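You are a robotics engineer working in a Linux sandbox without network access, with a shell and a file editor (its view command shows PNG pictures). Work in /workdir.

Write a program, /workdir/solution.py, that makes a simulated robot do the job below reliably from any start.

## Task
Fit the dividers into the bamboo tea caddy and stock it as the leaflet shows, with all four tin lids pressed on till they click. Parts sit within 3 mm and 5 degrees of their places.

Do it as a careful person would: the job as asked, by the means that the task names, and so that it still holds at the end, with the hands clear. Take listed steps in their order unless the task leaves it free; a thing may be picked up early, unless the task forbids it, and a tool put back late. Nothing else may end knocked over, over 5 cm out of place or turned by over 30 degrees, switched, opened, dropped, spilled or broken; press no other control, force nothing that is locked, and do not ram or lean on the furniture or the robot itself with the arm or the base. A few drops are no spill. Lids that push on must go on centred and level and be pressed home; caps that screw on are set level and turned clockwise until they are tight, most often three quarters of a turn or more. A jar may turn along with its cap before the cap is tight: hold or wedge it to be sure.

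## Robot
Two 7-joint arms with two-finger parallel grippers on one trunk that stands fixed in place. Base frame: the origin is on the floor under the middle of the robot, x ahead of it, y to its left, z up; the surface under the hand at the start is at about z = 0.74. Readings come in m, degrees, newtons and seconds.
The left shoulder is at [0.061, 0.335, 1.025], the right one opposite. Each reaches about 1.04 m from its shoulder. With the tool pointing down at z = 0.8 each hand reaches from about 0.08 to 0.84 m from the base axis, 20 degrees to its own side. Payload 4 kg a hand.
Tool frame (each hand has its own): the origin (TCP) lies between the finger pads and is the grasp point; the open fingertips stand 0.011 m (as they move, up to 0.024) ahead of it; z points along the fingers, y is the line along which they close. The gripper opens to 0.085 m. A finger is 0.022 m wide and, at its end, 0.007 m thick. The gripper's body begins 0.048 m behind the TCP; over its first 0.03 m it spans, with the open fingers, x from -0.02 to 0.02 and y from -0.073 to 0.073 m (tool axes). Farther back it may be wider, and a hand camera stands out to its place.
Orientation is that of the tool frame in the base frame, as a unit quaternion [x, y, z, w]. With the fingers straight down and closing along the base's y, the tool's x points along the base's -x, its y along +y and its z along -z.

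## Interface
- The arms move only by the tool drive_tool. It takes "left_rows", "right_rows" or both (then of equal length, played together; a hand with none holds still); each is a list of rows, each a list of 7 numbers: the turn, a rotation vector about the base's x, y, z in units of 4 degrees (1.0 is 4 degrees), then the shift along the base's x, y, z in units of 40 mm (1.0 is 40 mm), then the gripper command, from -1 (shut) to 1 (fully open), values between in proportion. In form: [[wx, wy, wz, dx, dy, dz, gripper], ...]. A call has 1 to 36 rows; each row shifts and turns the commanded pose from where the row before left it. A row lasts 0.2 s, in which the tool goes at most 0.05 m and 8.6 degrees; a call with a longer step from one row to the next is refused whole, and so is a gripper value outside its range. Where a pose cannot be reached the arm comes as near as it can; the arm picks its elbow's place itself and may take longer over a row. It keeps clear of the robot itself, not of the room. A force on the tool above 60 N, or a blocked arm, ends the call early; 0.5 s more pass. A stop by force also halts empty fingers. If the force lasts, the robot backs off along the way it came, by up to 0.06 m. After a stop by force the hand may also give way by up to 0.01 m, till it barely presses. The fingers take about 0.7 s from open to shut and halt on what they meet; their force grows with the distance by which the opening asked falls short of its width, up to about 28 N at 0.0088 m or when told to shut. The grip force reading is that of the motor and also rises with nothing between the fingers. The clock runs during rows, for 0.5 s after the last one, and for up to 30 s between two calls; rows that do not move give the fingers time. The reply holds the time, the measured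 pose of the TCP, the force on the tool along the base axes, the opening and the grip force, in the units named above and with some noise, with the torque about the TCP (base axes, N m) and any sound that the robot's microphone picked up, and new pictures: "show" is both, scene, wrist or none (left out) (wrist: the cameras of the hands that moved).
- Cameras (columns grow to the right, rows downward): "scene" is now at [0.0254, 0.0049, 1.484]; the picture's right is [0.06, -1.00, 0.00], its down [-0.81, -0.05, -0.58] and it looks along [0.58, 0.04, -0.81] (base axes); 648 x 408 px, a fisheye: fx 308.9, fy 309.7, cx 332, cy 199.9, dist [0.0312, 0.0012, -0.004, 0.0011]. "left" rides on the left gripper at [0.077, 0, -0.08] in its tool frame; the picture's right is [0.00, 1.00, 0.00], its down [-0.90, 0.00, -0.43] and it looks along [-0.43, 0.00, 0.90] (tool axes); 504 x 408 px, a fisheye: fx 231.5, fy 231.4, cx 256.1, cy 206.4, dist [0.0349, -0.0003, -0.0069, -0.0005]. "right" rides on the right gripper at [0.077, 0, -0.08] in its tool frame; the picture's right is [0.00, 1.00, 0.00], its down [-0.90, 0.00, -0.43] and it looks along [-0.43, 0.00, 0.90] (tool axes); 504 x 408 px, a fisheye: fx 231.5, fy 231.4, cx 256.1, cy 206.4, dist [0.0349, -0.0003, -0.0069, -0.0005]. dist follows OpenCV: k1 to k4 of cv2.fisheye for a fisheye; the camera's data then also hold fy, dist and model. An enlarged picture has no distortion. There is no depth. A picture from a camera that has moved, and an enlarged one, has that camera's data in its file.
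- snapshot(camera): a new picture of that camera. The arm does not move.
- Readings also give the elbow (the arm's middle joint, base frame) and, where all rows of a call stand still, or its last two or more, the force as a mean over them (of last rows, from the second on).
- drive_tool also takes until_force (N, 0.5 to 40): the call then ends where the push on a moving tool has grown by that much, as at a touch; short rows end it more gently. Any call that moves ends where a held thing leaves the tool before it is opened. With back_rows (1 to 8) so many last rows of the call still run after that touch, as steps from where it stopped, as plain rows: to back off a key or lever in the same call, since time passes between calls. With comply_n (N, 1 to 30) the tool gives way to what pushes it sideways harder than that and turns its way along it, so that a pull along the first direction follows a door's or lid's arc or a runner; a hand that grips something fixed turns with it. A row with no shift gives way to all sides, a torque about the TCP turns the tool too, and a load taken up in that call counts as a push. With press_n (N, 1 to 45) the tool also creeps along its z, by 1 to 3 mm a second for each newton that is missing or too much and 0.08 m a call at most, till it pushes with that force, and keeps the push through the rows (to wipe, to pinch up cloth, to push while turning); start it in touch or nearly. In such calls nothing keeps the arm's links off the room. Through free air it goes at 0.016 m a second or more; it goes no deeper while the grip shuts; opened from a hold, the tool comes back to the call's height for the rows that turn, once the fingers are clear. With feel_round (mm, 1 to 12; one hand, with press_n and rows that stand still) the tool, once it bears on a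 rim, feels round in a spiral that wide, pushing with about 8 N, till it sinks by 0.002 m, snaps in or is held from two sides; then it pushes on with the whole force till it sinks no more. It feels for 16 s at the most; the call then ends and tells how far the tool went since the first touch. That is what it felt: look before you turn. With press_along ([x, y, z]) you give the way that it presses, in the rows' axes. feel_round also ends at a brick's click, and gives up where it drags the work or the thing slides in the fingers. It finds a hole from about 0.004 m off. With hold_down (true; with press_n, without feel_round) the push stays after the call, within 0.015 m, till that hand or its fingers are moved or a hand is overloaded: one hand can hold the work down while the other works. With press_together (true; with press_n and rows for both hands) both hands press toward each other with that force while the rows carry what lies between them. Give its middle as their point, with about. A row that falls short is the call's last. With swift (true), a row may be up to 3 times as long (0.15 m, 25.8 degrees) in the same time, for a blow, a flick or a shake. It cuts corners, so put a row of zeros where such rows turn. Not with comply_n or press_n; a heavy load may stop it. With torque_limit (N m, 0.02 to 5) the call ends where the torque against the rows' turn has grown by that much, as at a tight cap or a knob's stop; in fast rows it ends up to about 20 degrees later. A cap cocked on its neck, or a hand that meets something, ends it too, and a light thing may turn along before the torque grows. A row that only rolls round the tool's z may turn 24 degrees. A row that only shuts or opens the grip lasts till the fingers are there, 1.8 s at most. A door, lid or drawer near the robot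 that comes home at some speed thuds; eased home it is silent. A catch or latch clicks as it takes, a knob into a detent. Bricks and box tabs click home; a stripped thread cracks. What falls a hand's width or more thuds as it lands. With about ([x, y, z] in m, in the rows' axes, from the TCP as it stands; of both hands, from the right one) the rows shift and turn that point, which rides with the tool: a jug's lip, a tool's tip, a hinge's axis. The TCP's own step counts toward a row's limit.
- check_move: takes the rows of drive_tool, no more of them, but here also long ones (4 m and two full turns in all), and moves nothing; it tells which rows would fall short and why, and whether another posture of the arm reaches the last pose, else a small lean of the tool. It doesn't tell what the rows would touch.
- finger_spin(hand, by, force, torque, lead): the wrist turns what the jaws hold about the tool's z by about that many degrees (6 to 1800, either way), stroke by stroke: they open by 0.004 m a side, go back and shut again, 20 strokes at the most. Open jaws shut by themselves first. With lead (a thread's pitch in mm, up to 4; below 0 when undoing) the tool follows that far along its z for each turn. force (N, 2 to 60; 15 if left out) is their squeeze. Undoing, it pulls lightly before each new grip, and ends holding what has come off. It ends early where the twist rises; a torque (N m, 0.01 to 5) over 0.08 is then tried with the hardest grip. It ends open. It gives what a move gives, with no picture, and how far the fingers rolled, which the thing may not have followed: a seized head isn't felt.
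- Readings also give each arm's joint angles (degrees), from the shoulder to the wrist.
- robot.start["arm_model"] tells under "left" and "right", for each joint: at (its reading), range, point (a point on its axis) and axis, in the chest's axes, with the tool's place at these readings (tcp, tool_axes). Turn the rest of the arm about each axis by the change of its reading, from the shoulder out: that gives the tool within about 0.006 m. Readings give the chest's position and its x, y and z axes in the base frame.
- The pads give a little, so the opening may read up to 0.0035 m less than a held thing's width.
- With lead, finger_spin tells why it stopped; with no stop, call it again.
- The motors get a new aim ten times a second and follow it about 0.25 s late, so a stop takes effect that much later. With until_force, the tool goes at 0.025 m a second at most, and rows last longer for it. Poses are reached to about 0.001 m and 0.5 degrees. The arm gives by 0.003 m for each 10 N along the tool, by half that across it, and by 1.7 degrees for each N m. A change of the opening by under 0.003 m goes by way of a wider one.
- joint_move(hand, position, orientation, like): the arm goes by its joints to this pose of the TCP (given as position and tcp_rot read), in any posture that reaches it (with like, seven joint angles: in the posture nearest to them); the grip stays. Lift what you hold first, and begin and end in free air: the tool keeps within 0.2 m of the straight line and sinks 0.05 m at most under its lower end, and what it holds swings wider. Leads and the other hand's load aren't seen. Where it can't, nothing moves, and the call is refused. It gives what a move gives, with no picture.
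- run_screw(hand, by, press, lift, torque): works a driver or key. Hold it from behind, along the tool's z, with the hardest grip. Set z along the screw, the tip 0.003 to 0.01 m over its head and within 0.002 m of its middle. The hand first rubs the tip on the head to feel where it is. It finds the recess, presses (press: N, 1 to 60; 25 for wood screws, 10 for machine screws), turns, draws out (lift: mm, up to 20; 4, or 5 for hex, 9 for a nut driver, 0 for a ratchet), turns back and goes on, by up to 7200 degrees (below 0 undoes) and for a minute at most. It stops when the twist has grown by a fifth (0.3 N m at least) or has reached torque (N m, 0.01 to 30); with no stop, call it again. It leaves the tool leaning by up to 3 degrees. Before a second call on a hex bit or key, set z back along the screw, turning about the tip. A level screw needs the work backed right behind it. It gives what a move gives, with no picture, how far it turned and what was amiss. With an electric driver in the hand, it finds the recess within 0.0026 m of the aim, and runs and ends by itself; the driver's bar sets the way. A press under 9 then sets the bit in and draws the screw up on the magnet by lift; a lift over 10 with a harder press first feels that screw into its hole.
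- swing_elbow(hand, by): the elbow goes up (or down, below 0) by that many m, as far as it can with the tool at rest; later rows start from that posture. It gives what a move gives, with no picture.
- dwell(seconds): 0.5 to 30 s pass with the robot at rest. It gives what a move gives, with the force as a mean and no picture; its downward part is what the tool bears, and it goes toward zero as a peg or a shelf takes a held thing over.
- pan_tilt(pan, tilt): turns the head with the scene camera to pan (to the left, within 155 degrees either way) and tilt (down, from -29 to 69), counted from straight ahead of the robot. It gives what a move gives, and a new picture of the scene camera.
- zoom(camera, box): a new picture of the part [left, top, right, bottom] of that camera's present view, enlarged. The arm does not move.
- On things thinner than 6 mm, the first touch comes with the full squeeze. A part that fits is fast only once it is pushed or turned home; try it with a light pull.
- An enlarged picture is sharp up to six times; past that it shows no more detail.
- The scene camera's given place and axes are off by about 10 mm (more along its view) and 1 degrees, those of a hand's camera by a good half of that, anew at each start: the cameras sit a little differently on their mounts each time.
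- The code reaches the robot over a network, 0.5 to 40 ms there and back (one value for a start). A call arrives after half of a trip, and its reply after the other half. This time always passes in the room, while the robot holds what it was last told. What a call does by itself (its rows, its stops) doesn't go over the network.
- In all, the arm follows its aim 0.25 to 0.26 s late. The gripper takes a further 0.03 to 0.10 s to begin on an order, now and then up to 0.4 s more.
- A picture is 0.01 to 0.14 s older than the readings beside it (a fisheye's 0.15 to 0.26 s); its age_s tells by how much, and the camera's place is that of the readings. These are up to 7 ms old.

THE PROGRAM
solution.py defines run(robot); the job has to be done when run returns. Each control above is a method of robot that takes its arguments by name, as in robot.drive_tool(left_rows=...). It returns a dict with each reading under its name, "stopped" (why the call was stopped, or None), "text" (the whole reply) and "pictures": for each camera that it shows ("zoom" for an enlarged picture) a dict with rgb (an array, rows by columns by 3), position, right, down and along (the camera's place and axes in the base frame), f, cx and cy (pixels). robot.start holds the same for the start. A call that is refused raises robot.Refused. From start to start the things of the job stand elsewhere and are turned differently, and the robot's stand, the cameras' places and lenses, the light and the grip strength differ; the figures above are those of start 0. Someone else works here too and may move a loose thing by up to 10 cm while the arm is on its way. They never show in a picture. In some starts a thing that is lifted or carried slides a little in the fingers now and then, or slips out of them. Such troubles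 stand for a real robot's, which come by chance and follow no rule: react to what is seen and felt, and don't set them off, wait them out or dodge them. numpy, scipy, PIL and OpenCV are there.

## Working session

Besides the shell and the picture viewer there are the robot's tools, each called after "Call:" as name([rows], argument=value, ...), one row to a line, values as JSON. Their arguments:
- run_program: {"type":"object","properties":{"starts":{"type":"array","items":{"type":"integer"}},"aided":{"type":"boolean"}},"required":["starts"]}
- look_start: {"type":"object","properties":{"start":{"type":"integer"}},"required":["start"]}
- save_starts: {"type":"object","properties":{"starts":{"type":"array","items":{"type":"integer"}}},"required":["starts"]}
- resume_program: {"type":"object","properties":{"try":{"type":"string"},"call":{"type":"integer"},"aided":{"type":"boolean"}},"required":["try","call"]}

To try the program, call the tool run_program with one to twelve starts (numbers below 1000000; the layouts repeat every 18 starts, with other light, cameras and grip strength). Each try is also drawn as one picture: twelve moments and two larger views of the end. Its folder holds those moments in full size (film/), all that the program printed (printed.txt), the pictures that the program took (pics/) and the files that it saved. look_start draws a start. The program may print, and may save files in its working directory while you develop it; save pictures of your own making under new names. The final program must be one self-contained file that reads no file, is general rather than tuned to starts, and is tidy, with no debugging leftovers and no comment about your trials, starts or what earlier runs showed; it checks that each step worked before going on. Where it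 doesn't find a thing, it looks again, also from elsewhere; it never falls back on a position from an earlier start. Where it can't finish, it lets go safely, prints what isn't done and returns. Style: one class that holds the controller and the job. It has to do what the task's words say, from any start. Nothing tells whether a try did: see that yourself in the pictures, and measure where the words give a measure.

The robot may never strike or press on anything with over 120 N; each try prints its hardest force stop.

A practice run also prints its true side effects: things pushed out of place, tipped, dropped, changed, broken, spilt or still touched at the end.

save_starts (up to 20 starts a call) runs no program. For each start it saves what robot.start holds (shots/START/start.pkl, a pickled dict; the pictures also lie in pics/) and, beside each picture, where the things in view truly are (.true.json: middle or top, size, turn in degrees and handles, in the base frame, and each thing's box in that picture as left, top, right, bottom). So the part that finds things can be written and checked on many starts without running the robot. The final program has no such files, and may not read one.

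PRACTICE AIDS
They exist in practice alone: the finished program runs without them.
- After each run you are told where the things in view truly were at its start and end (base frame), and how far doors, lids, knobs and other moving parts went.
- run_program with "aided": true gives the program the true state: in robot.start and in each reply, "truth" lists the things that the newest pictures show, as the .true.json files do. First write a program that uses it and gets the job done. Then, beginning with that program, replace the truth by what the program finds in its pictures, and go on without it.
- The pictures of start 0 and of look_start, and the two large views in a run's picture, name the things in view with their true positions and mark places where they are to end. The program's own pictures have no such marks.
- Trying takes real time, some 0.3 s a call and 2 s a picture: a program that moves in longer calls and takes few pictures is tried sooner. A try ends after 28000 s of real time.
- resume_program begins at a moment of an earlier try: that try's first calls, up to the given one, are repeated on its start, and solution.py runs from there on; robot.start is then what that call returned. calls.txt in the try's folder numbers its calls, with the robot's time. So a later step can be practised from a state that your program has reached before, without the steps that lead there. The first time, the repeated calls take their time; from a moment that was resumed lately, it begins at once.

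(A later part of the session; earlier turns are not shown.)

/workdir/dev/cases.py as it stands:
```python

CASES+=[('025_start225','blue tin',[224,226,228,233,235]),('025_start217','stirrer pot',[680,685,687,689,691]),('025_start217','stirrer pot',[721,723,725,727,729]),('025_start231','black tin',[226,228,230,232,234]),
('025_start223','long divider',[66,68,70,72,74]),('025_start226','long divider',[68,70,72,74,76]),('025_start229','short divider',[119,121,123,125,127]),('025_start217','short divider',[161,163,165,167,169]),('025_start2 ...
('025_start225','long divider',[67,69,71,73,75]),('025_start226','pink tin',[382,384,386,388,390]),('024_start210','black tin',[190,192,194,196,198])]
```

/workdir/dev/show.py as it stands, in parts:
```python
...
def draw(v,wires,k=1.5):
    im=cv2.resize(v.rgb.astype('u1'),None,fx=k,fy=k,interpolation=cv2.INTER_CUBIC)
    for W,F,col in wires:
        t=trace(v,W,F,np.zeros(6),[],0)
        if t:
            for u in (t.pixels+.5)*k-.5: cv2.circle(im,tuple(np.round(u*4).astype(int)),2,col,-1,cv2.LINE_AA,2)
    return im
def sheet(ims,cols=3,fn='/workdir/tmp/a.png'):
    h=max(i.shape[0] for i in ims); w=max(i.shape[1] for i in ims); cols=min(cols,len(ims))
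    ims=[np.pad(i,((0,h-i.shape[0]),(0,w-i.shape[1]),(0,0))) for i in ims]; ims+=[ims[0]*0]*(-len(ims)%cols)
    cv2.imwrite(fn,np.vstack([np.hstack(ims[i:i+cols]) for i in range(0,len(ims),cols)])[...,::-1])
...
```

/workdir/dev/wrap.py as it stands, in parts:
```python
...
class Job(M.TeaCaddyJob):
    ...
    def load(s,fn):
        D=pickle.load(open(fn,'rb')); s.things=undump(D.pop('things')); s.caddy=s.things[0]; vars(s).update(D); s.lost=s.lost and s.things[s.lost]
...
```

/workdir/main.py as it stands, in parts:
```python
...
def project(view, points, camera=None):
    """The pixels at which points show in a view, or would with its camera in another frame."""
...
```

Call:
run_program(starts=[300,301,302,303,304,305], aided=true)

```text
start 300: the program ran to its end; ended at 403 s after 159 calls; force stops 0; side effects: none; picture: runs/031_start300/film.png
truly, at the start (base frame, m): bamboo tea caddy middle [0.637, 0.009, 0.762], turned -87.0 degrees; long divider middle [0.568, 0.431, 0.766], turned 1.0 degrees; short divider middle [0.569, 0.394, 0.766], turned -89.0 degrees; short divider middle [0.57, 0.356, 0.766], turned -89.0 degrees; short divider middle [0.571, 0.318, 0.766], turned -89.0 degrees; black coffee tin middle [0.545, -0.403, 0.775], turned -90.0 degrees; blue sugar tin middle [0.841, -0.324, 0.771], turned 88.0 degrees; orange cocoa tin middle [0.531, -0.263, 0.775], turned 115.0 degrees; pink whitener tin middle [0.463, -0.366, 0.775], turned -48.0 degrees; red tea packet middle [0.66, -0.262, 0.801], turned -119.0 degrees; green tea packet middle [0.695, -0.407, 0.801], turned -5.0 degrees; yellow tea packet middle [0.643, 0.26, 0.801], turned 120.0 degrees; purple tea packet middle [0.828, -0.474, 0.797],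 turned 16.0 degrees; stirrer pot middle [0.509, 0.031, 0.789], turned 166.0 degrees; tin lid middle [0.494, -0.521, 0.752], turned -76.0 degrees; tin lid middle [0.49, -0.143, 0.752], turned -14.0 degrees
truly, at the end (base frame, m): bamboo tea caddy middle [0.637, 0.009, 0.762], turned -87.0 degrees; long divider middle [0.589, 0.493, 0.748], turned 3.0 degrees; short divider middle [0.569, 0.394, 0.766], turned -89.0 degrees; short divider middle [0.57, 0.356, 0.766], turned -89.0 degrees; short divider middle [0.571, 0.318, 0.766], turned -89.0 degrees; black coffee tin middle [0.545, -0.403, 0.775], turned -90.0 degrees; blue sugar tin middle [0.841, -0.324, 0.771], turned 88.0 degrees; orange cocoa tin middle [0.531, -0.263, 0.775], turned 115.0 degrees; pink whitener tin middle [0.463, -0.366, 0.775], turned -48.0 degrees; red tea packet middle [0.66, -0.262, 0.801], turned -119.0 degrees; green tea packet middle [0.695, -0.407, 0.801], turned -5.0 degrees; yellow tea packet middle [0.643, 0.261, 0.801], turned 120.0 degrees; purple tea packet middle [0.828, -0.474, 0.797], turned 16.0 degrees; stirrer pot middle [0.509, 0.031, 0.789], turned 166.0 degrees; tin lid middle [0.494, -0.521, 0.752], turned -76.0 degrees; tin lid middle [0.49, -0.143, 0.752], turned -14.0 degrees
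Trying again: DEV drop of long divider.
Trying again: the fingers met something beside the long divider.
Trying again: something has been moved.
Trying again: the fingers met something beside the long divider.
Trying again: the fingers met something beside the long divider.
Trying again: the fingers met something beside the long divider.
Trying again: the fingers met something beside the long divider.
Trying again: the fingers met something beside the long divider.
Trying again: the fingers met something beside the long divider.
Trying again: the fingers met something beside the long divider.
Trying again: the fingers met something beside the long divider.
Trying again: the fingers met something beside the long divider.
FAILED long divider
Stopped: 12 tries failed. Not done: long divider, short divider, short divider, short divider, black tin, blue tin, orange tin, pink tin, lid, lid, lid, lid, red packet, green packet, yellow packet, purple packet, stirrer pot, the last check

start 301: the program ran to its end; ended at 770 s after 302 calls; force stops 0; side effects: tea short0 on the floor; tea coffee lid on the floor; picture: runs/031_start301/film.png
truly, at the start (base frame, m): bamboo tea caddy middle [0.568, 0.004, 0.762], turned -91.0 degrees; long divider middle [0.552, 0.463, 0.766], turned 0.0 degrees; short divider middle [0.552, 0.425, 0.766], turned -90.0 degrees; short divider middle [0.553, 0.387, 0.766], turned -90.0 degrees; short divider middle [0.553, 0.349, 0.766], turned -90.0 degrees; black coffee tin middle [0.523, -0.365, 0.775], turned -139.0 degrees; blue sugar tin middle [0.386, -0.031, 0.771], turned 70.0 degrees; orange cocoa tin middle [0.529, -0.27, 0.775], turned 21.0 degrees; pink whitener tin middle [0.721, -0.517, 0.771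], turned 147.0 degrees; red tea packet middle [0.63, -0.32, 0.801], turned -90.0 degrees; green tea packet middle [0.863, -0.274, 0.797], turned 21.0 degrees; yellow tea packet middle [0.671, 0.283, 0.801], turned -90.0 degrees; purple tea packet middle [0.43, -0.315, 0.801], turned 91.0 degrees; stirrer pot middle [0.412, 0.186, 0.789], turned -93.0 degrees; tin lid middle [0.5, -0.531, 0.752], turned 31.0 degrees; tin lid middle [0.408, -0.237, 0.755], turned -90.0 degrees
truly, at the end (base frame, m): bamboo tea caddy middle [0.501, -0.299, 0.762], turned -99.0 degrees; long divider middle [0.506, -0.271, 0.77], turned -99.0 degrees; short divider middle [-0.36, -0.794, 0.002], turned 98.0 degrees; short divider middle [0.565, -0.053, 0.746], turned 64.0 degrees; short divider middle [0.517, -0.202, 0.77], turned -99.0 degrees; black coffee tin middle [0.428, -0.635, 0.775], turned -147.0 degrees; blue sugar tin middle [0.346, -0.152, 0.771], turned 62.0 degrees; orange cocoa tin middle [0.448, -0.542, 0.775], turned 12.0 degrees; pink whitener tin middle [0.721, -0.517, 0.771], turned 147.0 degrees; red tea packet middle [0.54, -0.605, 0.801], turned -98.0 degrees; green tea packet middle [0.863, -0.274, 0.797], turned 21.0 degrees; yellow tea packet middle [0.637, -0.209, 0.768], turned -94.0 degrees; purple tea packet middle [0.342, -0.571, 0.801], turned 80.0 degrees; stirrer pot middle [0.36, 0.199, 0.789], turned -79.0 degrees; tin lid middle [0.401, -1.308, 0.012], turned 41.0 degrees; tin lid middle [0.334, -0.49, 0.755], turned -99.0 degrees
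Trying again: DEV drop of short divider.
Trying again: DEV drop of short divider.
Trying again: the fingers missed the short divider.
Trying again: the short divider slipped out of the fingers.
Trying again: the short divider slipped out of the fingers.
Trying again: the short divider does not go in.
Trying again: there is no room to set the short divider down.
Trying again: there is no room to set the short divider down.
Trying again: there is no room to set the short divider down.
Trying again: there is no room to set the short divider down.
Trying again: there is no room to set the short divider down.
Trying again: there is no room to set the short divider down.
Trying again: there is no room to set the short divider down.
FAILED short divider
Stopped: 12 tries failed. Not done: short divider, short divider, black tin, blue tin, orange tin, pink tin, lid, lid, lid, lid, red packet, green packet, yellow packet, purple packet, stirrer pot, the last check

start 302: the program ran to its end; ended at 1806 s after 795 calls; force stops 0; side effects: tea whitener was dropped, not set down; tea stirrers was dropped, not set down; tea mint was dropped, not set down; tea sugar was dropped, not set down; picture: runs/031_start302/film.png
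truly, at the start (base frame, m): bamboo tea caddy middle [0.526, 0.119, 0.762], turned -176.0 degrees; long divider middle [0.521, 0.557, 0.766], turned 5.0 degrees; short divider middle [0.524, 0.519, 0.766], turned -85.0 degrees; short divider middle [0.528, 0.481, 0.766], turned -85.0 degrees; short divider middle [0.531, 0.443, 0.766], turned -85.0 degrees; black coffee tin middle [0.72, -0.189, 0.771], turned -35.0 degrees; blue sugar tin middle [0.666, -0.423, 0.771], turned -3.0 degrees; orange cocoa tin middle [0.522, -0.041, 0.771], turned 56.0 degrees; pink whitener tin middle [0.456, -0.412, 0.771], turned -165.0 degrees; red tea packet middle [0.581, -0.177, 0.801], turned -176.0 degrees; green tea packet middle [0.498, -0.195, 0.801], turned -100.0 degrees; yellow tea packet middle [0.498, 0.259, 0.797], turned 1.0 degrees; purple tea packet middle [0.67, -0.057, 0.797], turned -84.0 degrees; stirrer pot middle [0.525, 0.397, 0.793], turned 120.0 degrees; tin lid middle [0.436, -0.304, 0.755], turned 179.0 degrees; tin lid middle [0.403, -0.022, 0.752], turned 73.0 degrees
truly, at the end (base frame, m): bamboo tea caddy middle [0.527, 0.118, 0.762], turned -176.0 degrees; long divider middle [0.555, 0.119, 0.77], turned 4.0 degrees; short divider middle [0.624, 0.124, 0.77], turned -176.0 degrees; short divider middle [0.555, 0.119, 0.77], turned -176.0 degrees; short divider middle [0.487, 0.114, 0.77], turned -176.0 degrees; black coffee tin middle [0.655, 0.161, 0.779], turned -30.0 degrees; blue sugar tin middle [0.586, 0.157, 0.779], turned 3.0 degrees; orange cocoa tin middle [0.518, 0.151, 0.779], turned 104.0 degrees; pink whitener tin middle [0.449, 0.147, 0.779], turned -167.0 degrees; red tea packet middle [0.661, 0.092, 0.805], turned 4.0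 degrees; green tea packet middle [0.592, 0.087, 0.805], turned -177.0 degrees; yellow tea packet middle [0.523, 0.083, 0.805], turned 3.0 degrees; purple tea packet middle [0.455, 0.079, 0.805], turned -87.0 degrees; stirrer pot middle [0.381, 0.109, 0.797], turned -127.0 degrees; tin lid middle [0.518, 0.151, 0.816], turned -149.0 degrees; tin lid middle [0.655, 0.161, 0.816], turned 106.0 degrees
Trying again: DEV drop of long divider.
Trying again: something has been moved.
Trying again: DEV drop of blue tin.
Trying again: DEV drop of pink tin.
Trying again: the lid is no longer under the hand.
Trying again: something has been moved.
Trying again: DEV drop of lid.
Trying again: DEV drop of red packet.
Trying again: DEV drop of green packet.
Trying again: DEV drop of stirrer pot.

start 303: the program ran to its end; ended at 1941 s after 799 calls; force stops 0; side effects: none; picture: runs/031_start303/film.png
truly, at the start (base frame, m): bamboo tea caddy middle [0.66, 0.061, 0.762], turned -90.0 degrees; long divider middle [0.639, 0.519, 0.766], turned -3.0 degrees; short divider middle [0.637, 0.481, 0.766], turned -93.0 degrees; short divider middle [0.635, 0.443, 0.766], turned -93.0 degrees; short divider middle [0.633, 0.405, 0.766], turned -93.0 degrees; black coffee tin middle [0.741, -0.356, 0.775], turned 26.0 degrees; blue sugar tin middle [0.821, -0.208, 0.771], turned 140.0 degrees; orange cocoa tin middle [0.545, -0.465, 0.771], turned 94.0 degrees; pink whitener tin middle [0.638, -0.488, 0.771], turned -100.0 degrees; red tea packet middle [0.705, -0.262, 0.801], turned -173.0 degrees; green tea packet middle [0.516, -0.341, 0.801], turned 163.0 degrees; yellow tea packet middle [0.673, 0.338, 0.801], turned -87.0 degrees; purple tea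 packet middle [0.783, 0.082, 0.797], turned 88.0 degrees; stirrer pot middle [0.591, 0.323, 0.793], turned 144.0 degrees; tin lid middle [0.5, -0.195, 0.756], turned 173.0 degrees; tin lid middle [0.487, -0.051, 0.752], turned 132.0 degrees
truly, at the end (base frame, m): bamboo tea caddy middle [0.661, 0.061, 0.762], turned -90.0 degrees; long divider middle [0.661, 0.089, 0.77], turned -90.0 degrees; short divider middle [0.662, 0.158, 0.77], turned -90.0 degrees; short divider middle [0.662, 0.089, 0.77], turned -90.0 degrees; short divider middle [0.662, 0.02, 0.77], turned -90.0 degrees; black coffee tin middle [0.627, 0.192, 0.779], turned -14.0 degrees; blue sugar tin middle [0.626, 0.123, 0.779], turned -174.0 degrees; orange cocoa tin middle [0.627, 0.055, 0.779], turned -160.0 degrees; pink whitener tin middle [0.627, -0.014, 0.779], turned -10.0 degrees; red tea packet middle [0.696, 0.192, 0.805], turned -180.0 degrees; green tea packet middle [0.696, 0.124, 0.805], turned 90.0 degrees; yellow tea packet middle [0.695, 0.054, 0.805], turned 0.0 degrees; purple tea packet middle [0.8, -0.024, 0.768], turned -62.0 degrees; stirrer pot middle [0.591, 0.321, 0.793], turned 145.0 degrees; tin lid middle [0.627, -0.014, 0.816], turned 154.0 degrees; tin lid middle [0.627, 0.055, 0.816], turned 161.0 degrees
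Trying again: DEV drop of short divider.
Trying again: DEV drop of black tin.
Trying again: DEV drop of lid.
Trying again: DEV drop of lid.
Trying again: DEV drop of yellow packet.
Trying again: DEV drop of purple packet.
Trying again: there was no way to bring the purple packet.
Trying again: there was no way to bring the purple packet.
Trying again: there was no way to bring the purple packet.
Trying again: there was no way to bring the purple packet.
Trying again: there was no way to bring the purple packet.
Trying again: there was no way to bring the purple packet.
Trying again: there was no way to bring the purple packet.
Trying again: there was no way to bring the purple packet.
Trying again: there was no way to bring the purple packet.
Trying again: there was no way to bring the purple packet.
Trying again: there was no way to bring the purple packet.
FAILED purple packet
Stopped: 12 tries failed. Not done: purple packet, stirrer pot, the last check

start 304: the program ran to its end; ended at 1620 s after 671 calls; force stops 0; side effects: none; picture: runs/031_start304/film.png
truly, at the start (base frame, m): bamboo tea caddy middle [0.59, -0.038, 0.762], turned -93.0 degrees; long divider middle [0.575, 0.388, 0.766], turned 0.0 degrees; short divider middle [0.575, 0.35, 0.766], turned -90.0 degrees; short divider middle [0.575, 0.312, 0.766], turned -90.0 degrees; short divider middle [0.575, 0.274, 0.766], turned -90.0 degrees; black coffee tin middle [0.488, -0.541, 0.771], turned 8.0 degrees; blue sugar tin middle [0.598, -0.462, 0.775], turned 90.0 degrees; orange cocoa tin middle [0.592, -0.379, 0.775], turned 66.0 degrees; pink whitener tin middle [0.726, -0.557, 0.771], turned -160.0 degrees; red tea packet middle [0.807, -0.416, 0.797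], turned 166.0 degrees; green tea packet middle [0.688, -0.392, 0.801], turned -180.0 degrees; yellow tea packet middle [0.648, 0.217, 0.801], turned -157.0 degrees; purple tea packet middle [0.68, -0.283, 0.801], turned -90.0 degrees; stirrer pot middle [0.701, 0.444, 0.789], turned 15.0 degrees; tin lid middle [0.551, -0.284, 0.755], turned -165.0 degrees; tin lid middle [0.448, -0.18, 0.752], turned 97.0 degrees
truly, at the end (base frame, m): bamboo tea caddy middle [0.592, -0.037, 0.762], turned -93.0 degrees; long divider middle [0.594, -0.009, 0.77], turned -93.0 degrees; short divider middle [0.598, 0.06, 0.77], turned -93.0 degrees; short divider middle [0.59, -0.078, 0.77], turned 87.0 degrees; short divider middle [0.594, -0.009, 0.77], turned -93.0 degrees; black coffee tin middle [0.566, 0.095, 0.779], turned 47.0 degrees; blue sugar tin middle [0.561, 0.027, 0.779], turned 117.0 degrees; orange cocoa tin middle [0.557, -0.041, 0.779], turned -164.0 degrees; pink whitener tin middle [0.553, -0.11, 0.779], turned -88.0 degrees; red tea packet middle [0.815, -0.525, 0.768], turned 173.0 degrees; green tea packet middle [0.688, -0.392, 0.801], turned -180.0 degrees; yellow tea packet middle [0.648, 0.217, 0.801], turned -157.0 degrees; purple tea packet middle [0.68, -0.283, 0.801], turned -90.0 degrees; stirrer pot middle [0.701, 0.446, 0.789], turned 14.0 degrees; tin lid middle [0.553, -0.11, 0.816], turned 177.0 degrees; tin lid middle [0.561, 0.027, 0.816], turned 121.0 degrees
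Trying again: DEV drop of long divider.
Trying again: DEV drop of short divider.
Trying again: DEV drop of orange tin.
Trying again: DEV drop of lid.
Trying again: DEV drop of lid.
Trying again: DEV drop of red packet.
Trying again: there was no way to bring the red packet.
Trying again: there was no way to bring the red packet.
Trying again: there was no way to bring the red packet.
Trying again: there was no way to bring the red packet.
Trying again: there was no way to bring the red packet.
Trying again: there was no way to bring the red packet.
Trying again: there was no way to bring the red packet.
Trying again: there was no way to bring the red packet.
Trying again: there was no way to bring the red packet.
Trying again: there was no way to bring the red packet.
Trying again: there was no way to bring the red packet.
FAILED red packet
Stopped: 12 tries failed. Not done: red packet, green packet, yellow packet, purple packet, stirrer pot, the last check

start 305: the program ran to its end; ended at 1063 s after 399 calls; force stops 0; side effects: none; picture: runs/031_start305/film.png
truly, at the start (base frame, m): bamboo tea caddy middle [0.699, 0.062, 0.762], turned -88.0 degrees; long divider middle [0.649, 0.518, 0.766], turned 4.0 degrees; short divider middle [0.652, 0.48, 0.766], turned -86.0 degrees; short divider middle [0.655, 0.442, 0.766], turned -86.0 degrees; short divider middle [0.658, 0.404, 0.766], turned -86.0 degrees; black coffee tin middle [0.605, -0.483, 0.771], turned -164.0 degrees; blue sugar tin middle [0.956, -0.231, 0.771], turned -154.0 degrees; orange cocoa tin middle [0.553, -0.04, 0.771], turned -132.0 degrees; pink whitener tin middle [0.552, -0.278, 0.775], turned 10.0 degrees; red tea packet middle [0.777, -0.435,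 0.797], turned -62.0 degrees; green tea packet middle [0.663, -0.323, 0.801], turned 28.0 degrees; yellow tea packet middle [0.698, 0.34, 0.801], turned 121.0 degrees; purple tea packet middle [0.777, -0.246, 0.801], turned 81.0 degrees; stirrer pot middle [0.824, 0.017, 0.789], turned -97.0 degrees; tin lid middle [0.551, -0.202, 0.755], turned -90.0 degrees; tin lid middle [0.693, -0.457, 0.752], turned 90.0 degrees
truly, at the end (base frame, m): bamboo tea caddy middle [0.702, 0.062, 0.762], turned -88.0 degrees; long divider middle [0.701, 0.09, 0.77], turned -88.0 degrees; short divider middle [0.698, 0.159, 0.77], turned -88.0 degrees; short divider middle [0.701, 0.09, 0.77], turned -88.0 degrees; short divider middle [0.703, 0.021, 0.77], turned -88.0 degrees; black coffee tin middle [0.662, 0.193, 0.779], turned -118.0 degrees; blue sugar tin middle [1.047, -0.278, 0.771], turned -160.0 degrees; orange cocoa tin middle [0.553, -0.04, 0.771], turned -132.0 degrees; pink whitener tin middle [0.552, -0.278, 0.775], turned 10.0 degrees; red tea packet middle [0.777, -0.435, 0.797], turned -62.0 degrees; green tea packet middle [0.663, -0.323, 0.801], turned 28.0 degrees; yellow tea packet middle [0.698, 0.34, 0.801], turned 121.0 degrees; purple tea packet middle [0.777, -0.246, 0.801], turned 81.0 degrees; stirrer pot middle [0.824, 0.017, 0.789], turned -97.0 degrees; tin lid middle [0.551, -0.202, 0.755], turned -90.0 degrees; tin lid middle [0.693, -0.457, 0.752], turned 90.0 degrees
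Trying again: DEV drop of short divider.
Trying again: DEV drop of short divider.
Trying again: DEV drop of blue tin.
Trying again: there was no way to bring the blue tin.
Trying again: there was no way to bring the blue tin.
Trying again: there was no way to bring the blue tin.
Trying again: there was no way to bring the blue tin.
Trying again: there was no way to bring the blue tin.
Trying again: there was no way to bring the blue tin.
Trying again: there was no way to bring the blue tin.
Trying again: there was no way to bring the blue tin.
Trying again: there was no way to bring the blue tin.
Trying again: there was no way to bring the blue tin.
Trying again: there was no way to bring the blue tin.
FAILED blue tin
Stopped: 12 tries failed. Not done: blue tin, orange tin, pink tin, lid, lid, lid, lid, red packet, green packet, yellow packet, purple packet, stirrer pot, the last check
```

```bash
cd /workdir/runs/031_start301; grep -n "" dev.txt | sed -n '/== dropped short divider/,$p' | grep -v "      fit " | awk 'NR>28' | grep -v "look #.*land" | cut -c1-230 | head -70
```

```text
172:     #135 t=344.9 drive_tool {'until_force': 8} ([0.5952, 0.1001, 0.7941], [-0.2, 1.2, 0.3], 0.0046) stopped in row 7 (left hand): touch 
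176:  misfit short divider 0.0 [1.9 -0.3 0.0 | -0.2 0.0 0.0] TRUE-err [ 1.2  0.2 -1.2] yaw -0.1 tilt 0
177:== short divider #139 t=350.5 real 552 cpu 133
178:  pick short divider left cost 0.4 room 0.02 from [0.529 0.388 0.789 0.025 0.    0.   ] (0.0) to [ 0.545  0.033  0.793 -1.897  0.     0.   ] (0.0) 
187:    closed {'left': ([-0.3, 1.0, -1.2], 0.0047, [-8, 41, -1, 101, 1, 38, 7])}
188:  picked 0.0047 37.2 [-0.3, 1.0, -1.2]
189:     #150 t=375.0 drive_tool {} ([0.5283, 0.3878, 0.9259], [-0.9, -0.3, 0.7], 0.0126)  {'heard': 'thud'}
190:== dropped short divider #150 t=375.0 real 573 cpu 134
191:  !! Trying again: DEV drop of short divider.
192:  LOST at [564.7 390.4 888.7 | -0.4 -16.8 3.5]
193:    look #151 scene 
194:  LOST truth [('short divider', [0.531, 0.522, 0.742], 92.0, 90), ('short divider', [0.606, 0.332, 0.755], 92.0, 113), ('short divider', [0.572, 0.101, 0.77], -92.0, 0)]
200:  FOUND True short divider/0 [605.9 331.2 750.0 | -178.3 0.1 -29.2] TRUE-err [-0.  -2.  -2.8] yaw -0.3 tilt 113 [153, 155, 157, 159, 161] cpu 25
205:  via left cost 1.9 lean 0 to [ 0.593  0.032  0.793 -1.897  0.     0.   ]
206:  pick short divider left cost 1.3 room 0.02 from [ 0.486  0.521  0.761  2.187 -0.387 -0.623] (0.0) to [ 0.593  0.032  0.793 -1.897  0.     0.   ] (0.1) 
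215:    closed {'left': ([-0.3, -4.5, 5.5], 0.0464, [-33, 44, -13, 102, 15, 36, 11])}
216:  picked 0.0464 39.9 [-0.3, -4.5, 5.5]
217:    meeting 0.18361412979279937 180 [  0.5    0.     0.95 -25.    10.   -60.  ]
218:     #173 t=449.3 drive_tool {} ([0.5028, 0.0039, 0.9489], [2.2, 5.9, -9.1], 0.0455)  {'heard': 'thud, thud'}
223:  !! Trying again: the fingers missed the short divider.
224:  !! Trying again: the short divider slipped out of the fingers.
225:  LOST at [529.1 517.3 891.0 | -179.4 -0.0 3.4]
226:    look #185 scene 
227:  LOST truth [('short divider', [0.536, 0.37, 0.742], 179.0, 90), ('short divider', [0.565, -0.053, 0.746], 64.0, 90), ('short divider', [0.516, -0.202, 0.77], -99.0, 0)]
233:  FOUND True short divider/0 [535.1 370.8 740.8 | -114.0 0.0 -3.4] TRUE-err [-0.7  0.7  1.3] yaw -23.0 tilt 90 [187, 189, 191, 193, 195] cpu 22
239:  FOUND True short divider/0 [536.4 370.2 737.5 | -114.1 -0.3 3.0] TRUE-err [ 0.3  0.3 -2. ] yaw -23.1 tilt 90 [198, 200, 202, 204, 206] cpu 20
241:      search yellow packet 0.50 [707.6 308.9 743.0 | 0.1 0.0 0.0] [0.47, 0.42]
242:      search yellow packet 0.53 [669.3 156.5 741.7 | 59.3 0.0 0.0] [0.51, 0.51, 0.51, 0.51]
244:      search lid 0.38 [518.4 316.2 743.2 | 0.0 0.0 0.0] [0.28, 0.19]
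245:      search lid 0.52 [398.4 230.2 741.7 | 0.0 0.0 0.0] [0.51, 0.51, 0.51, 0.5]
247:      search lid 0.47 [384.4 109.2 738.8 | 0.0 0.0 0.0] [0.4, 0.37]
250:      search short divider/0 0.35 [637.0 292.2 750.0 | -178.3 0.0 0.0] [0.34, 0.29]
251:      search short divider/0 0.59 [538.9 372.2 741.7 | -111.9 0.0 0.0] [0.57, 0.57, 0.56, 0.55]
253:  via left cost 3.0 lean 0 to [ 0.593  0.032  0.793 -1.897  0.     0.   ]
254:  pick short divider left cost 1.3 room 0.02 from [ 0.554  0.412  0.76  65.923 -0.278 -3.014] (0.0) to [ 0.593  0.032  0.793 -1.897  0.     0.   ] (0.1) 
257:      search lid 0.37 [506.4 332.2 743.2 | 0.0 0.0 0.0] [0.29, 0.19]
258:      search lid 0.51 [388.4 316.2 741.7 | 0.0 0.0 0.0] [0.51, 0.51, 0.51, 0.51]
260:      search short divider/0 0.44 [629.0 264.2 750.0 | -178.3 0.0 0.0] [0.4, 0.39]
261:      search short divider/0 0.60 [538.9 375.2 741.7 | -111.9 0.0 0.0] [0.57, 0.57, 0.57, 0.55]
267:    closed {'left': ([-2.5, 0.8, 5.4], 0.0441, [-15, 45, -7, 98, 6, 35, -61])}
268:  picked 0.0441 34.5 [-2.5, 0.8, 5.4]
269:    meeting 1.2247794745161273 0 [  0.5    0.     0.95 -50.    10.   -60.  ]
270:     #217 t=581.3 drive_tool {} ([0.5534, 0.4116, 0.8838], [-0.3, 0.0, 1.3], 0.0345) stopped in row 9 (left hand): the held thing left the tool 
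271:  !! Trying again: the short divider slipped out of the fingers.
272:  LOST at [536.7 370.4 860.0 | -113.8 -0.2 3.2]
273:    look #218 scene 
274:  LOST truth [('short divider', [0.541, 0.377, 0.742], 176.0, 90), ('short divider', [0.565, -0.053, 0.746], 64.0, 90), ('short divider', [0.516, -0.202, 0.77], -99.0, 0)]
280:  FOUND True short divider/0 [541.2 377.2 737.4 | -114.6 0.4 1.8] TRUE-err [ 0.1  0.3 -2.1] yaw -20.6 tilt 90 [222, 224, 229, 231, 233] cpu 21
282:      search yellow packet 0.50 [709.6 310.9 743.0 | 0.1 0.0 0.0] [0.46, 0.44]
283:      search yellow packet 0.54 [669.3 154.5 741.7 | 59.3 0.0 0.0] [0.51, 0.5, 0.5, 0.5]
285:      search lid 0.36 [522.4 324.2 743.2 | 0.0 0.0 0.0] [0.27, 0.22]
286:      search lid 0.52 [398.4 230.2 741.7 | 0.0 0.0 0.0] [0.51, 0.51, 0.5, 0.5]
289:      search short divider/0 0.35 [637.0 292.2 750.0 | -178.3 0.0 0.0] [0.34, 0.29]
290:      search short divider/0 0.59 [544.9 381.2 741.7 | -111.9 0.0 0.0] [0.56, 0.56, 0.56, 0.55]
292:  via left cost 4.0 lean 0 to [ 0.593  0.032  0.793 -1.897  0.     0.   ]
293:  pick short divider left cost 2.3 room 0.02 from [ 0.559  0.418  0.76  65.361  0.353 -1.817] (1.0) to [ 0.593  0.032  0.793 -1.897  0.     0.   ] (0.1) 
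296:      search lid 0.35 [510.4 340.2 743.2 | 0.0 0.0 0.0] [0.24, 0.12]
297:      search lid 0.51 [598.4 244.2 741.7 | 0.0 0.0 0.0] [0.51, 0.51, 0.5, 0.5]
299:      search short divider/0 0.46 [643.0 260.2 750.0 | -178.3 0.0 0.0] [0.43, 0.42]
300:      search short divider/0 0.60 [544.9 384.2 741.7 | -111.9 0.0 0.0] [0.57, 0.56, 0.56, 0.55]
306:    closed {'left': ([-0.7, -0.1, -0.1], 0.0443, [-13, 46, -4, 96, 4, 36, -58])}
307:  picked 0.0443 34.3 [-0.7, -0.1, -0.1]
308:    meeting 1.2180404022134477 0 [  0.5    0.     0.95 -50.    10.   -60.  ]
313:    closed {'left': ([-0.4, 0.5, -0.4], 0.0443, [-7, 70, -58, 56, -4, 88, 25]), 'right': ([0.3, 0.2, 0.3], 0.0049, [14, 28, -54, 113, 72, 43, 20])}
317:      search caddy 0.39 [518.0 -189.4 739.7 | -100.9 0.0 0.0] []
324:    held [-0.2 -0.3 -2.4 | -0.1 -1.5 0.1] TRUE-err [-1. -0. -1.] yaw 0.0 tilt 0 caddy TRUE-err [11.9 79.4  1.2] yaw -0.3 tilt 0 
333:    held [1.6 -0.3 1.4 | -0.2 -0.9 0.1] TRUE-err [ 0.8 -0.2  2.3] yaw -0.4 tilt 1 caddy TRUE-err [11.4 74.2  1.6] yaw -0.3 tilt 0 
334:     #266 t=715.7 drive_tool {'until_force': 7} ([0.5421, -0.1999, 0.8334], [0.0, -0.5, -0.3], 0.0049) stopped in row 6 (right hand): touch 
343:    held [1.8 -0.6 1.1 | -0.2 -1.0 -0.0] TRUE-err [ 0.9 -0.9  1.8] yaw -0.5 tilt 1 caddy TRUE-err [10.6 69.4  0.8] yaw -0.3 tilt 0 
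344:     #272 t=721.5 drive_tool {'until_force': 7} ([0.5413, -0.2037, 0.8415], [0.4, -0.1, 0.7], 0.0049) stopped in row 3 (right hand): touch 
```

View /workdir/runs/031_start301/film.png

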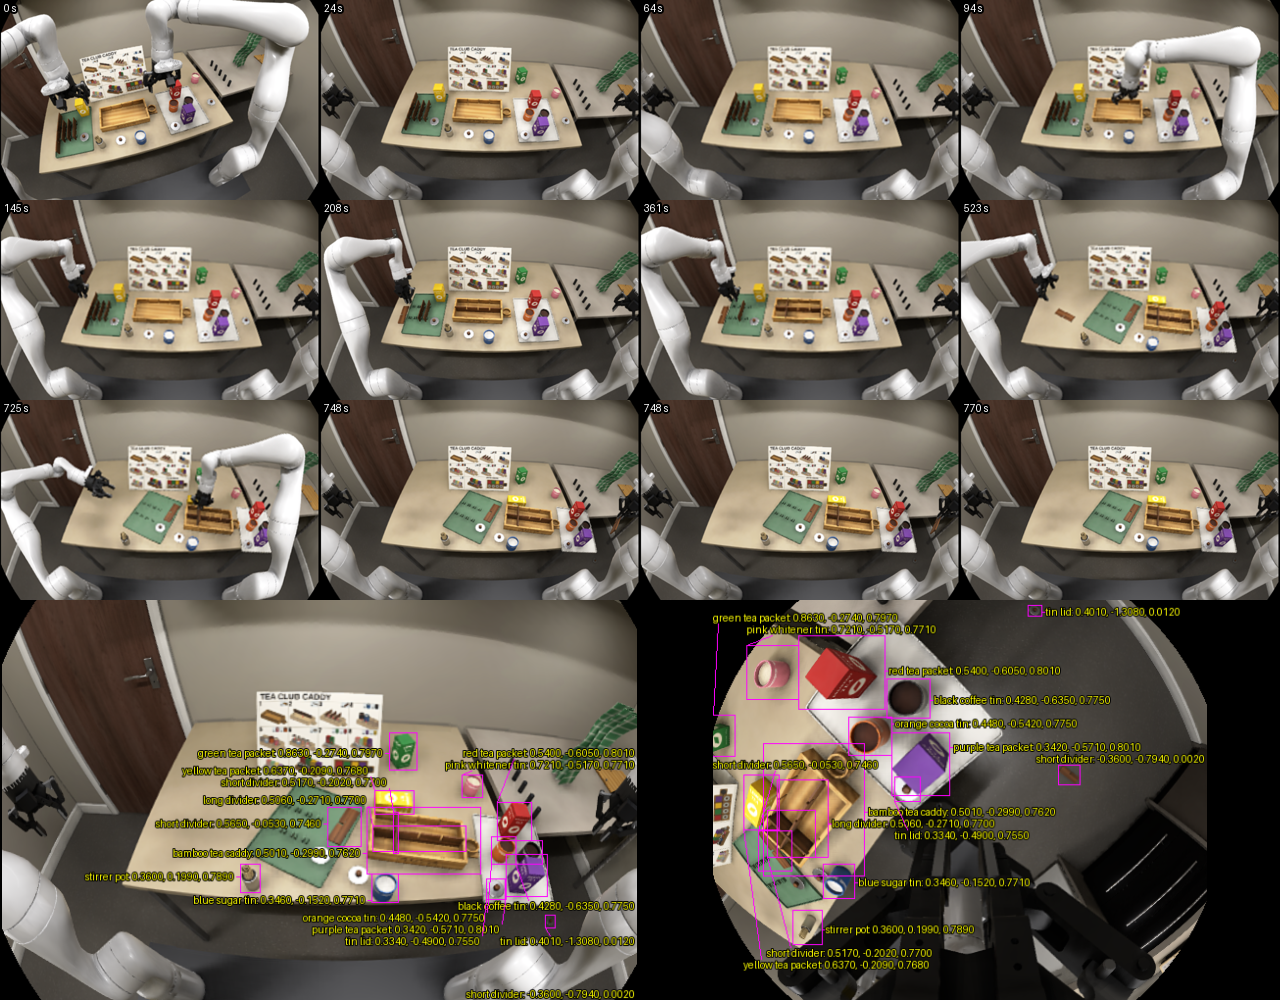

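```bash
cd /workdir/runs; grep -n "" 031_start300/dev.txt | sed -n '/== dropped/,$p' | grep -v "      fit \|search" | cut -c1-200 | head -24; sed -n 206,216p 031_start301/dev.txt | cut -c1-200; cat */dev.txt | grep -A12 "^  pick" | grep -E "^  pick(ed)? " | awk '$1=="pick"{n=$2" "$3; if($2=="lid")n="lid"} $1=="picked"{print n,$2}' | sed -E 's/^(black|blue|orange|pink|red|green|yellow|purple|long|short) //' | sort | uniq -c | awk '{k=$2" "; if(NF==4)k=$2$3; a[k]=a[k]" "$NF"("$1")"} END{for(k in a)print k,a[k]}'
```

```text
85:== dropped long divider #64 t=158.2 real 309 cpu 75
86:  !! Trying again: DEV drop of long divider.
87:  LOST at [570.4 431.2 865.7 | 0.7 -2.4 -2.1]
88:    look #65 scene 
89:  LOST truth [('long divider', [0.589, 0.493, 0.748], 3.0, 104)]
90:    look #67 left land [0.2 0.1 -0.6 | 0.1 -0.2 -0.1] j [-41  43 -44  76  24  73  86]
91:    look #69 left land [-0.3 -0.3 -0.1 | 0.1 0.0 -0.3] j [-68  27 -47 104  -4  44  63]
92:    look #71 left land [0.0 0.1 0.1 | -0.1 -0.3 -0.4] j [-20  20 -10 110   6  36  -5]
93:    look #73 left land [-0.1 -0.2 0.2 | -0.1 -0.5 -0.3] j [ -9  30   2  79  -1  70 -45]
94:    look #75 left land [0.2 0.3 -0.8 | -0.1 -0.2 -0.0] j [  14   41   21   74    1   72 -109]
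95:  FOUND True long divider/0 [589.4 493.3 744.0 | -178.3 0.2 -14.1] TRUE-err [ 0.4 -0.3 -1.6] yaw -1.3 tilt 104 [67, 69, 71, 73, 75] cpu 49
102:  via left cost 2.6 lean 10 to [ 0.635  0.035  0.795 92.836 10.     0.   ]
103:  pick long divider left cost 1.6 room 0.02 from [ 0.634  0.489  0.766  1.737  0.218 14.075] (0.3) to [ 0.635  0.035  0.795 92.836 10.     0.   ] (0.0) 
104:    look #78 left land [-0.2 -1.0 -0.7 | -0.1 0.0 -0.3] j [-6 44  6 69 11 66  4]
112:    look #80 left land [-0.2 -0.7 -0.4 | 0.0 0.0 -0.3] j [-5 53  6 76 11 50  0]
114:     #81 t=218.9 drive_tool {'until_force': 6} ([0.6332, 0.4878, 0.7764], [-1.3, 0.2, 2.6], 0.0644) stopped in row 3 (left hand): touch 
115:  !! Trying again: the fingers met something beside the long divider.
116:  via left cost 3.6 lean 10 to [ 0.635  0.035  0.795 92.836 10.     0.   ]
117:  pick long divider left cost 2.6 room 0.02 from [ 0.634  0.49   0.768  1.678  0.203 14.076] (1.3) to [ 0.635  0.035  0.795 92.836 10.     0.   ] (0.0) 
118:    look #86 left land [-0.6 -0.8 1.0 | -0.3 -0.0 -0.4] j [-6 43  6 69 10 66  4]
128:  !! Trying again: something has been moved.
129:  via left cost 3.6 lean 10 to [ 0.635  0.035  0.795 92.836 10.     0.   ]
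130:  pick long divider left cost 2.6 room 0.02 from [ 0.634  0.49   0.768  1.678  0.203 14.076] (1.3) to [ 0.635  0.035  0.795 92.836 10.     0.   ] (0.0) 
131:    look #89 left land [-0.1 -0.0 0.2 | -0.1 -0.0 -0.3] j [-6 44  6 69 10 66  4]
  pick short divider left cost 1.3 room 0.02 from [ 0.486  0.521  0.761  2.187 -0.387 -0.623] (0.0) to [ 0.593  0.032  0.793 -1.897  0.     0.   ] (0.1) 
    look #166 left land [0.8 1.0 -0.7 | -0.1 -0.3 0.2] j [-36  31 -18  93  10  58  13]
      fit lid q=0.86 n=72 d=[-0.8 -0.8 0.2 | -0.0 0.0 0.0]
      fit short divider/0 q=0.75 n=165 d=[0.8 1.8 1.4 | 0.4 0.0 -0.0]
      fit short divider/0 q=0.73 n=174 d=[0.1 0.0 0.4 | 0.0 0.0 -0.0]
      fit short divider/0 q=0.73 n=174 d=[0.1 0.0 0.4 | 0.0 0.0 -0.0]
      fit short divider/0 q=0.73 n=174 d=[0.1 0.0 0.4 | 0.0 0.0 -0.0]
    look #168 left land [0.3 -0.4 0.0 | -0.2 -0.3 0.2] j [-33  43 -13 101  14  37  10]
      fit short divider/0 q=0.60 n=174 d=[0.1 0.3 1.2 | 0.0 0.0 0.0]
    closed {'left': ([-0.3, -4.5, 5.5], 0.0464, [-33, 44, -13, 102, 15, 36, 11])}
  picked 0.0464 39.9 [-0.3, -4.5, 5.5]
stirrerpot  0.039(1) 0.0391(1) 0.0392(1) 0.0393(5) 0.0394(2) 0.0395(3) 0.0396(7) 0.0397(6) 0.0398(3) 0.0399(3) 0.04(5) 0.0402(1) 0.0403(1)
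lid   0.0172(1) 0.0173(2) 0.0174(3) 0.0175(14) 0.0176(18) 0.0177(12) 0.0178(16) 0.0179(20) 0.018(26) 0.0181(15) 0.0182(7) 0.0183(5)
divider   0.0043(1) 0.0045(3) 0.0046(16) 0.0047(29) 0.0048(27) 0.0049(31) 0.005(15) 0.0051(8) 0.0052(13) 0.0053(10) 0.0054(3) 0.0055(1) 0.0056(1) 0.0432(1) 0.0439(5) 0.044(1) 0.0441(2) 0.0442(3) 0.0443(1) 0.0464(1)
tin   0.0176(1) 0.0551(1) 0.0552(1) 0.0553(1) 0.0554(2) 0.0555(4) 0.0556(4) 0.0557(1) 0.0559(5) 0.056(5) 0.0561(4) 0.0562(9) 0.0563(5) 0.0564(6) 0.0565(9) 0.0566(8) 0.0567(22) 0.0568(30) 0.0569(19) 0.057(7) 0.0571(2)
packet   0.0523(1) 0.0535(1) 0.0538(1) 0.0546(2) 0.0547(5) 0.0548(9) 0.0549(8) 0.055(12) 0.0551(15) 0.0552(22) 0.0553(19) 0.0554(13) 0.0555(8) 0.0556(5) 0.0557(5) 0.0558(7) 0.0559(2)
```

```bash
cd /workdir/dev; cat > tcr.py <<'E'
"""tcr.py run:call:name[:scale] ... crops round the true place"""
from tfall import *
ims=[]
for a in sys.argv[1:]:
    run,n,name,*k=a.split(':'); k=float(k[0]) if k else 2; v,D=load(run,int(n))
    T=[u for u in D.truth if name in u['name']]; eye=v.F[:3,3]+v.F[:3,2]*(v.F[2,3]-.76)/-v.F[2,2]
    u=min(T,key=lambda u:np.linalg.norm(u['centre']-eye)-u['tilt']/100)
    im=draw(v,[],k); H,W=im.shape[:2]; p=np.clip((project(v,np.array(u['centre']))*k).astype(int),250,[W-250,H-250]); ims.append(im[p[1]-250:p[1]+250,p[0]-250:p[0]+250])
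sheet(ims,4)
E
python tcr.py 031_start300:67:long 031_start300:69:long 031_start300:75:long 031_start300:80:long 031_start301:166:short:3 031_start301:168:short 031_start301:153:short:3 031_start301:161:short:3
```

```text
(no output)
```

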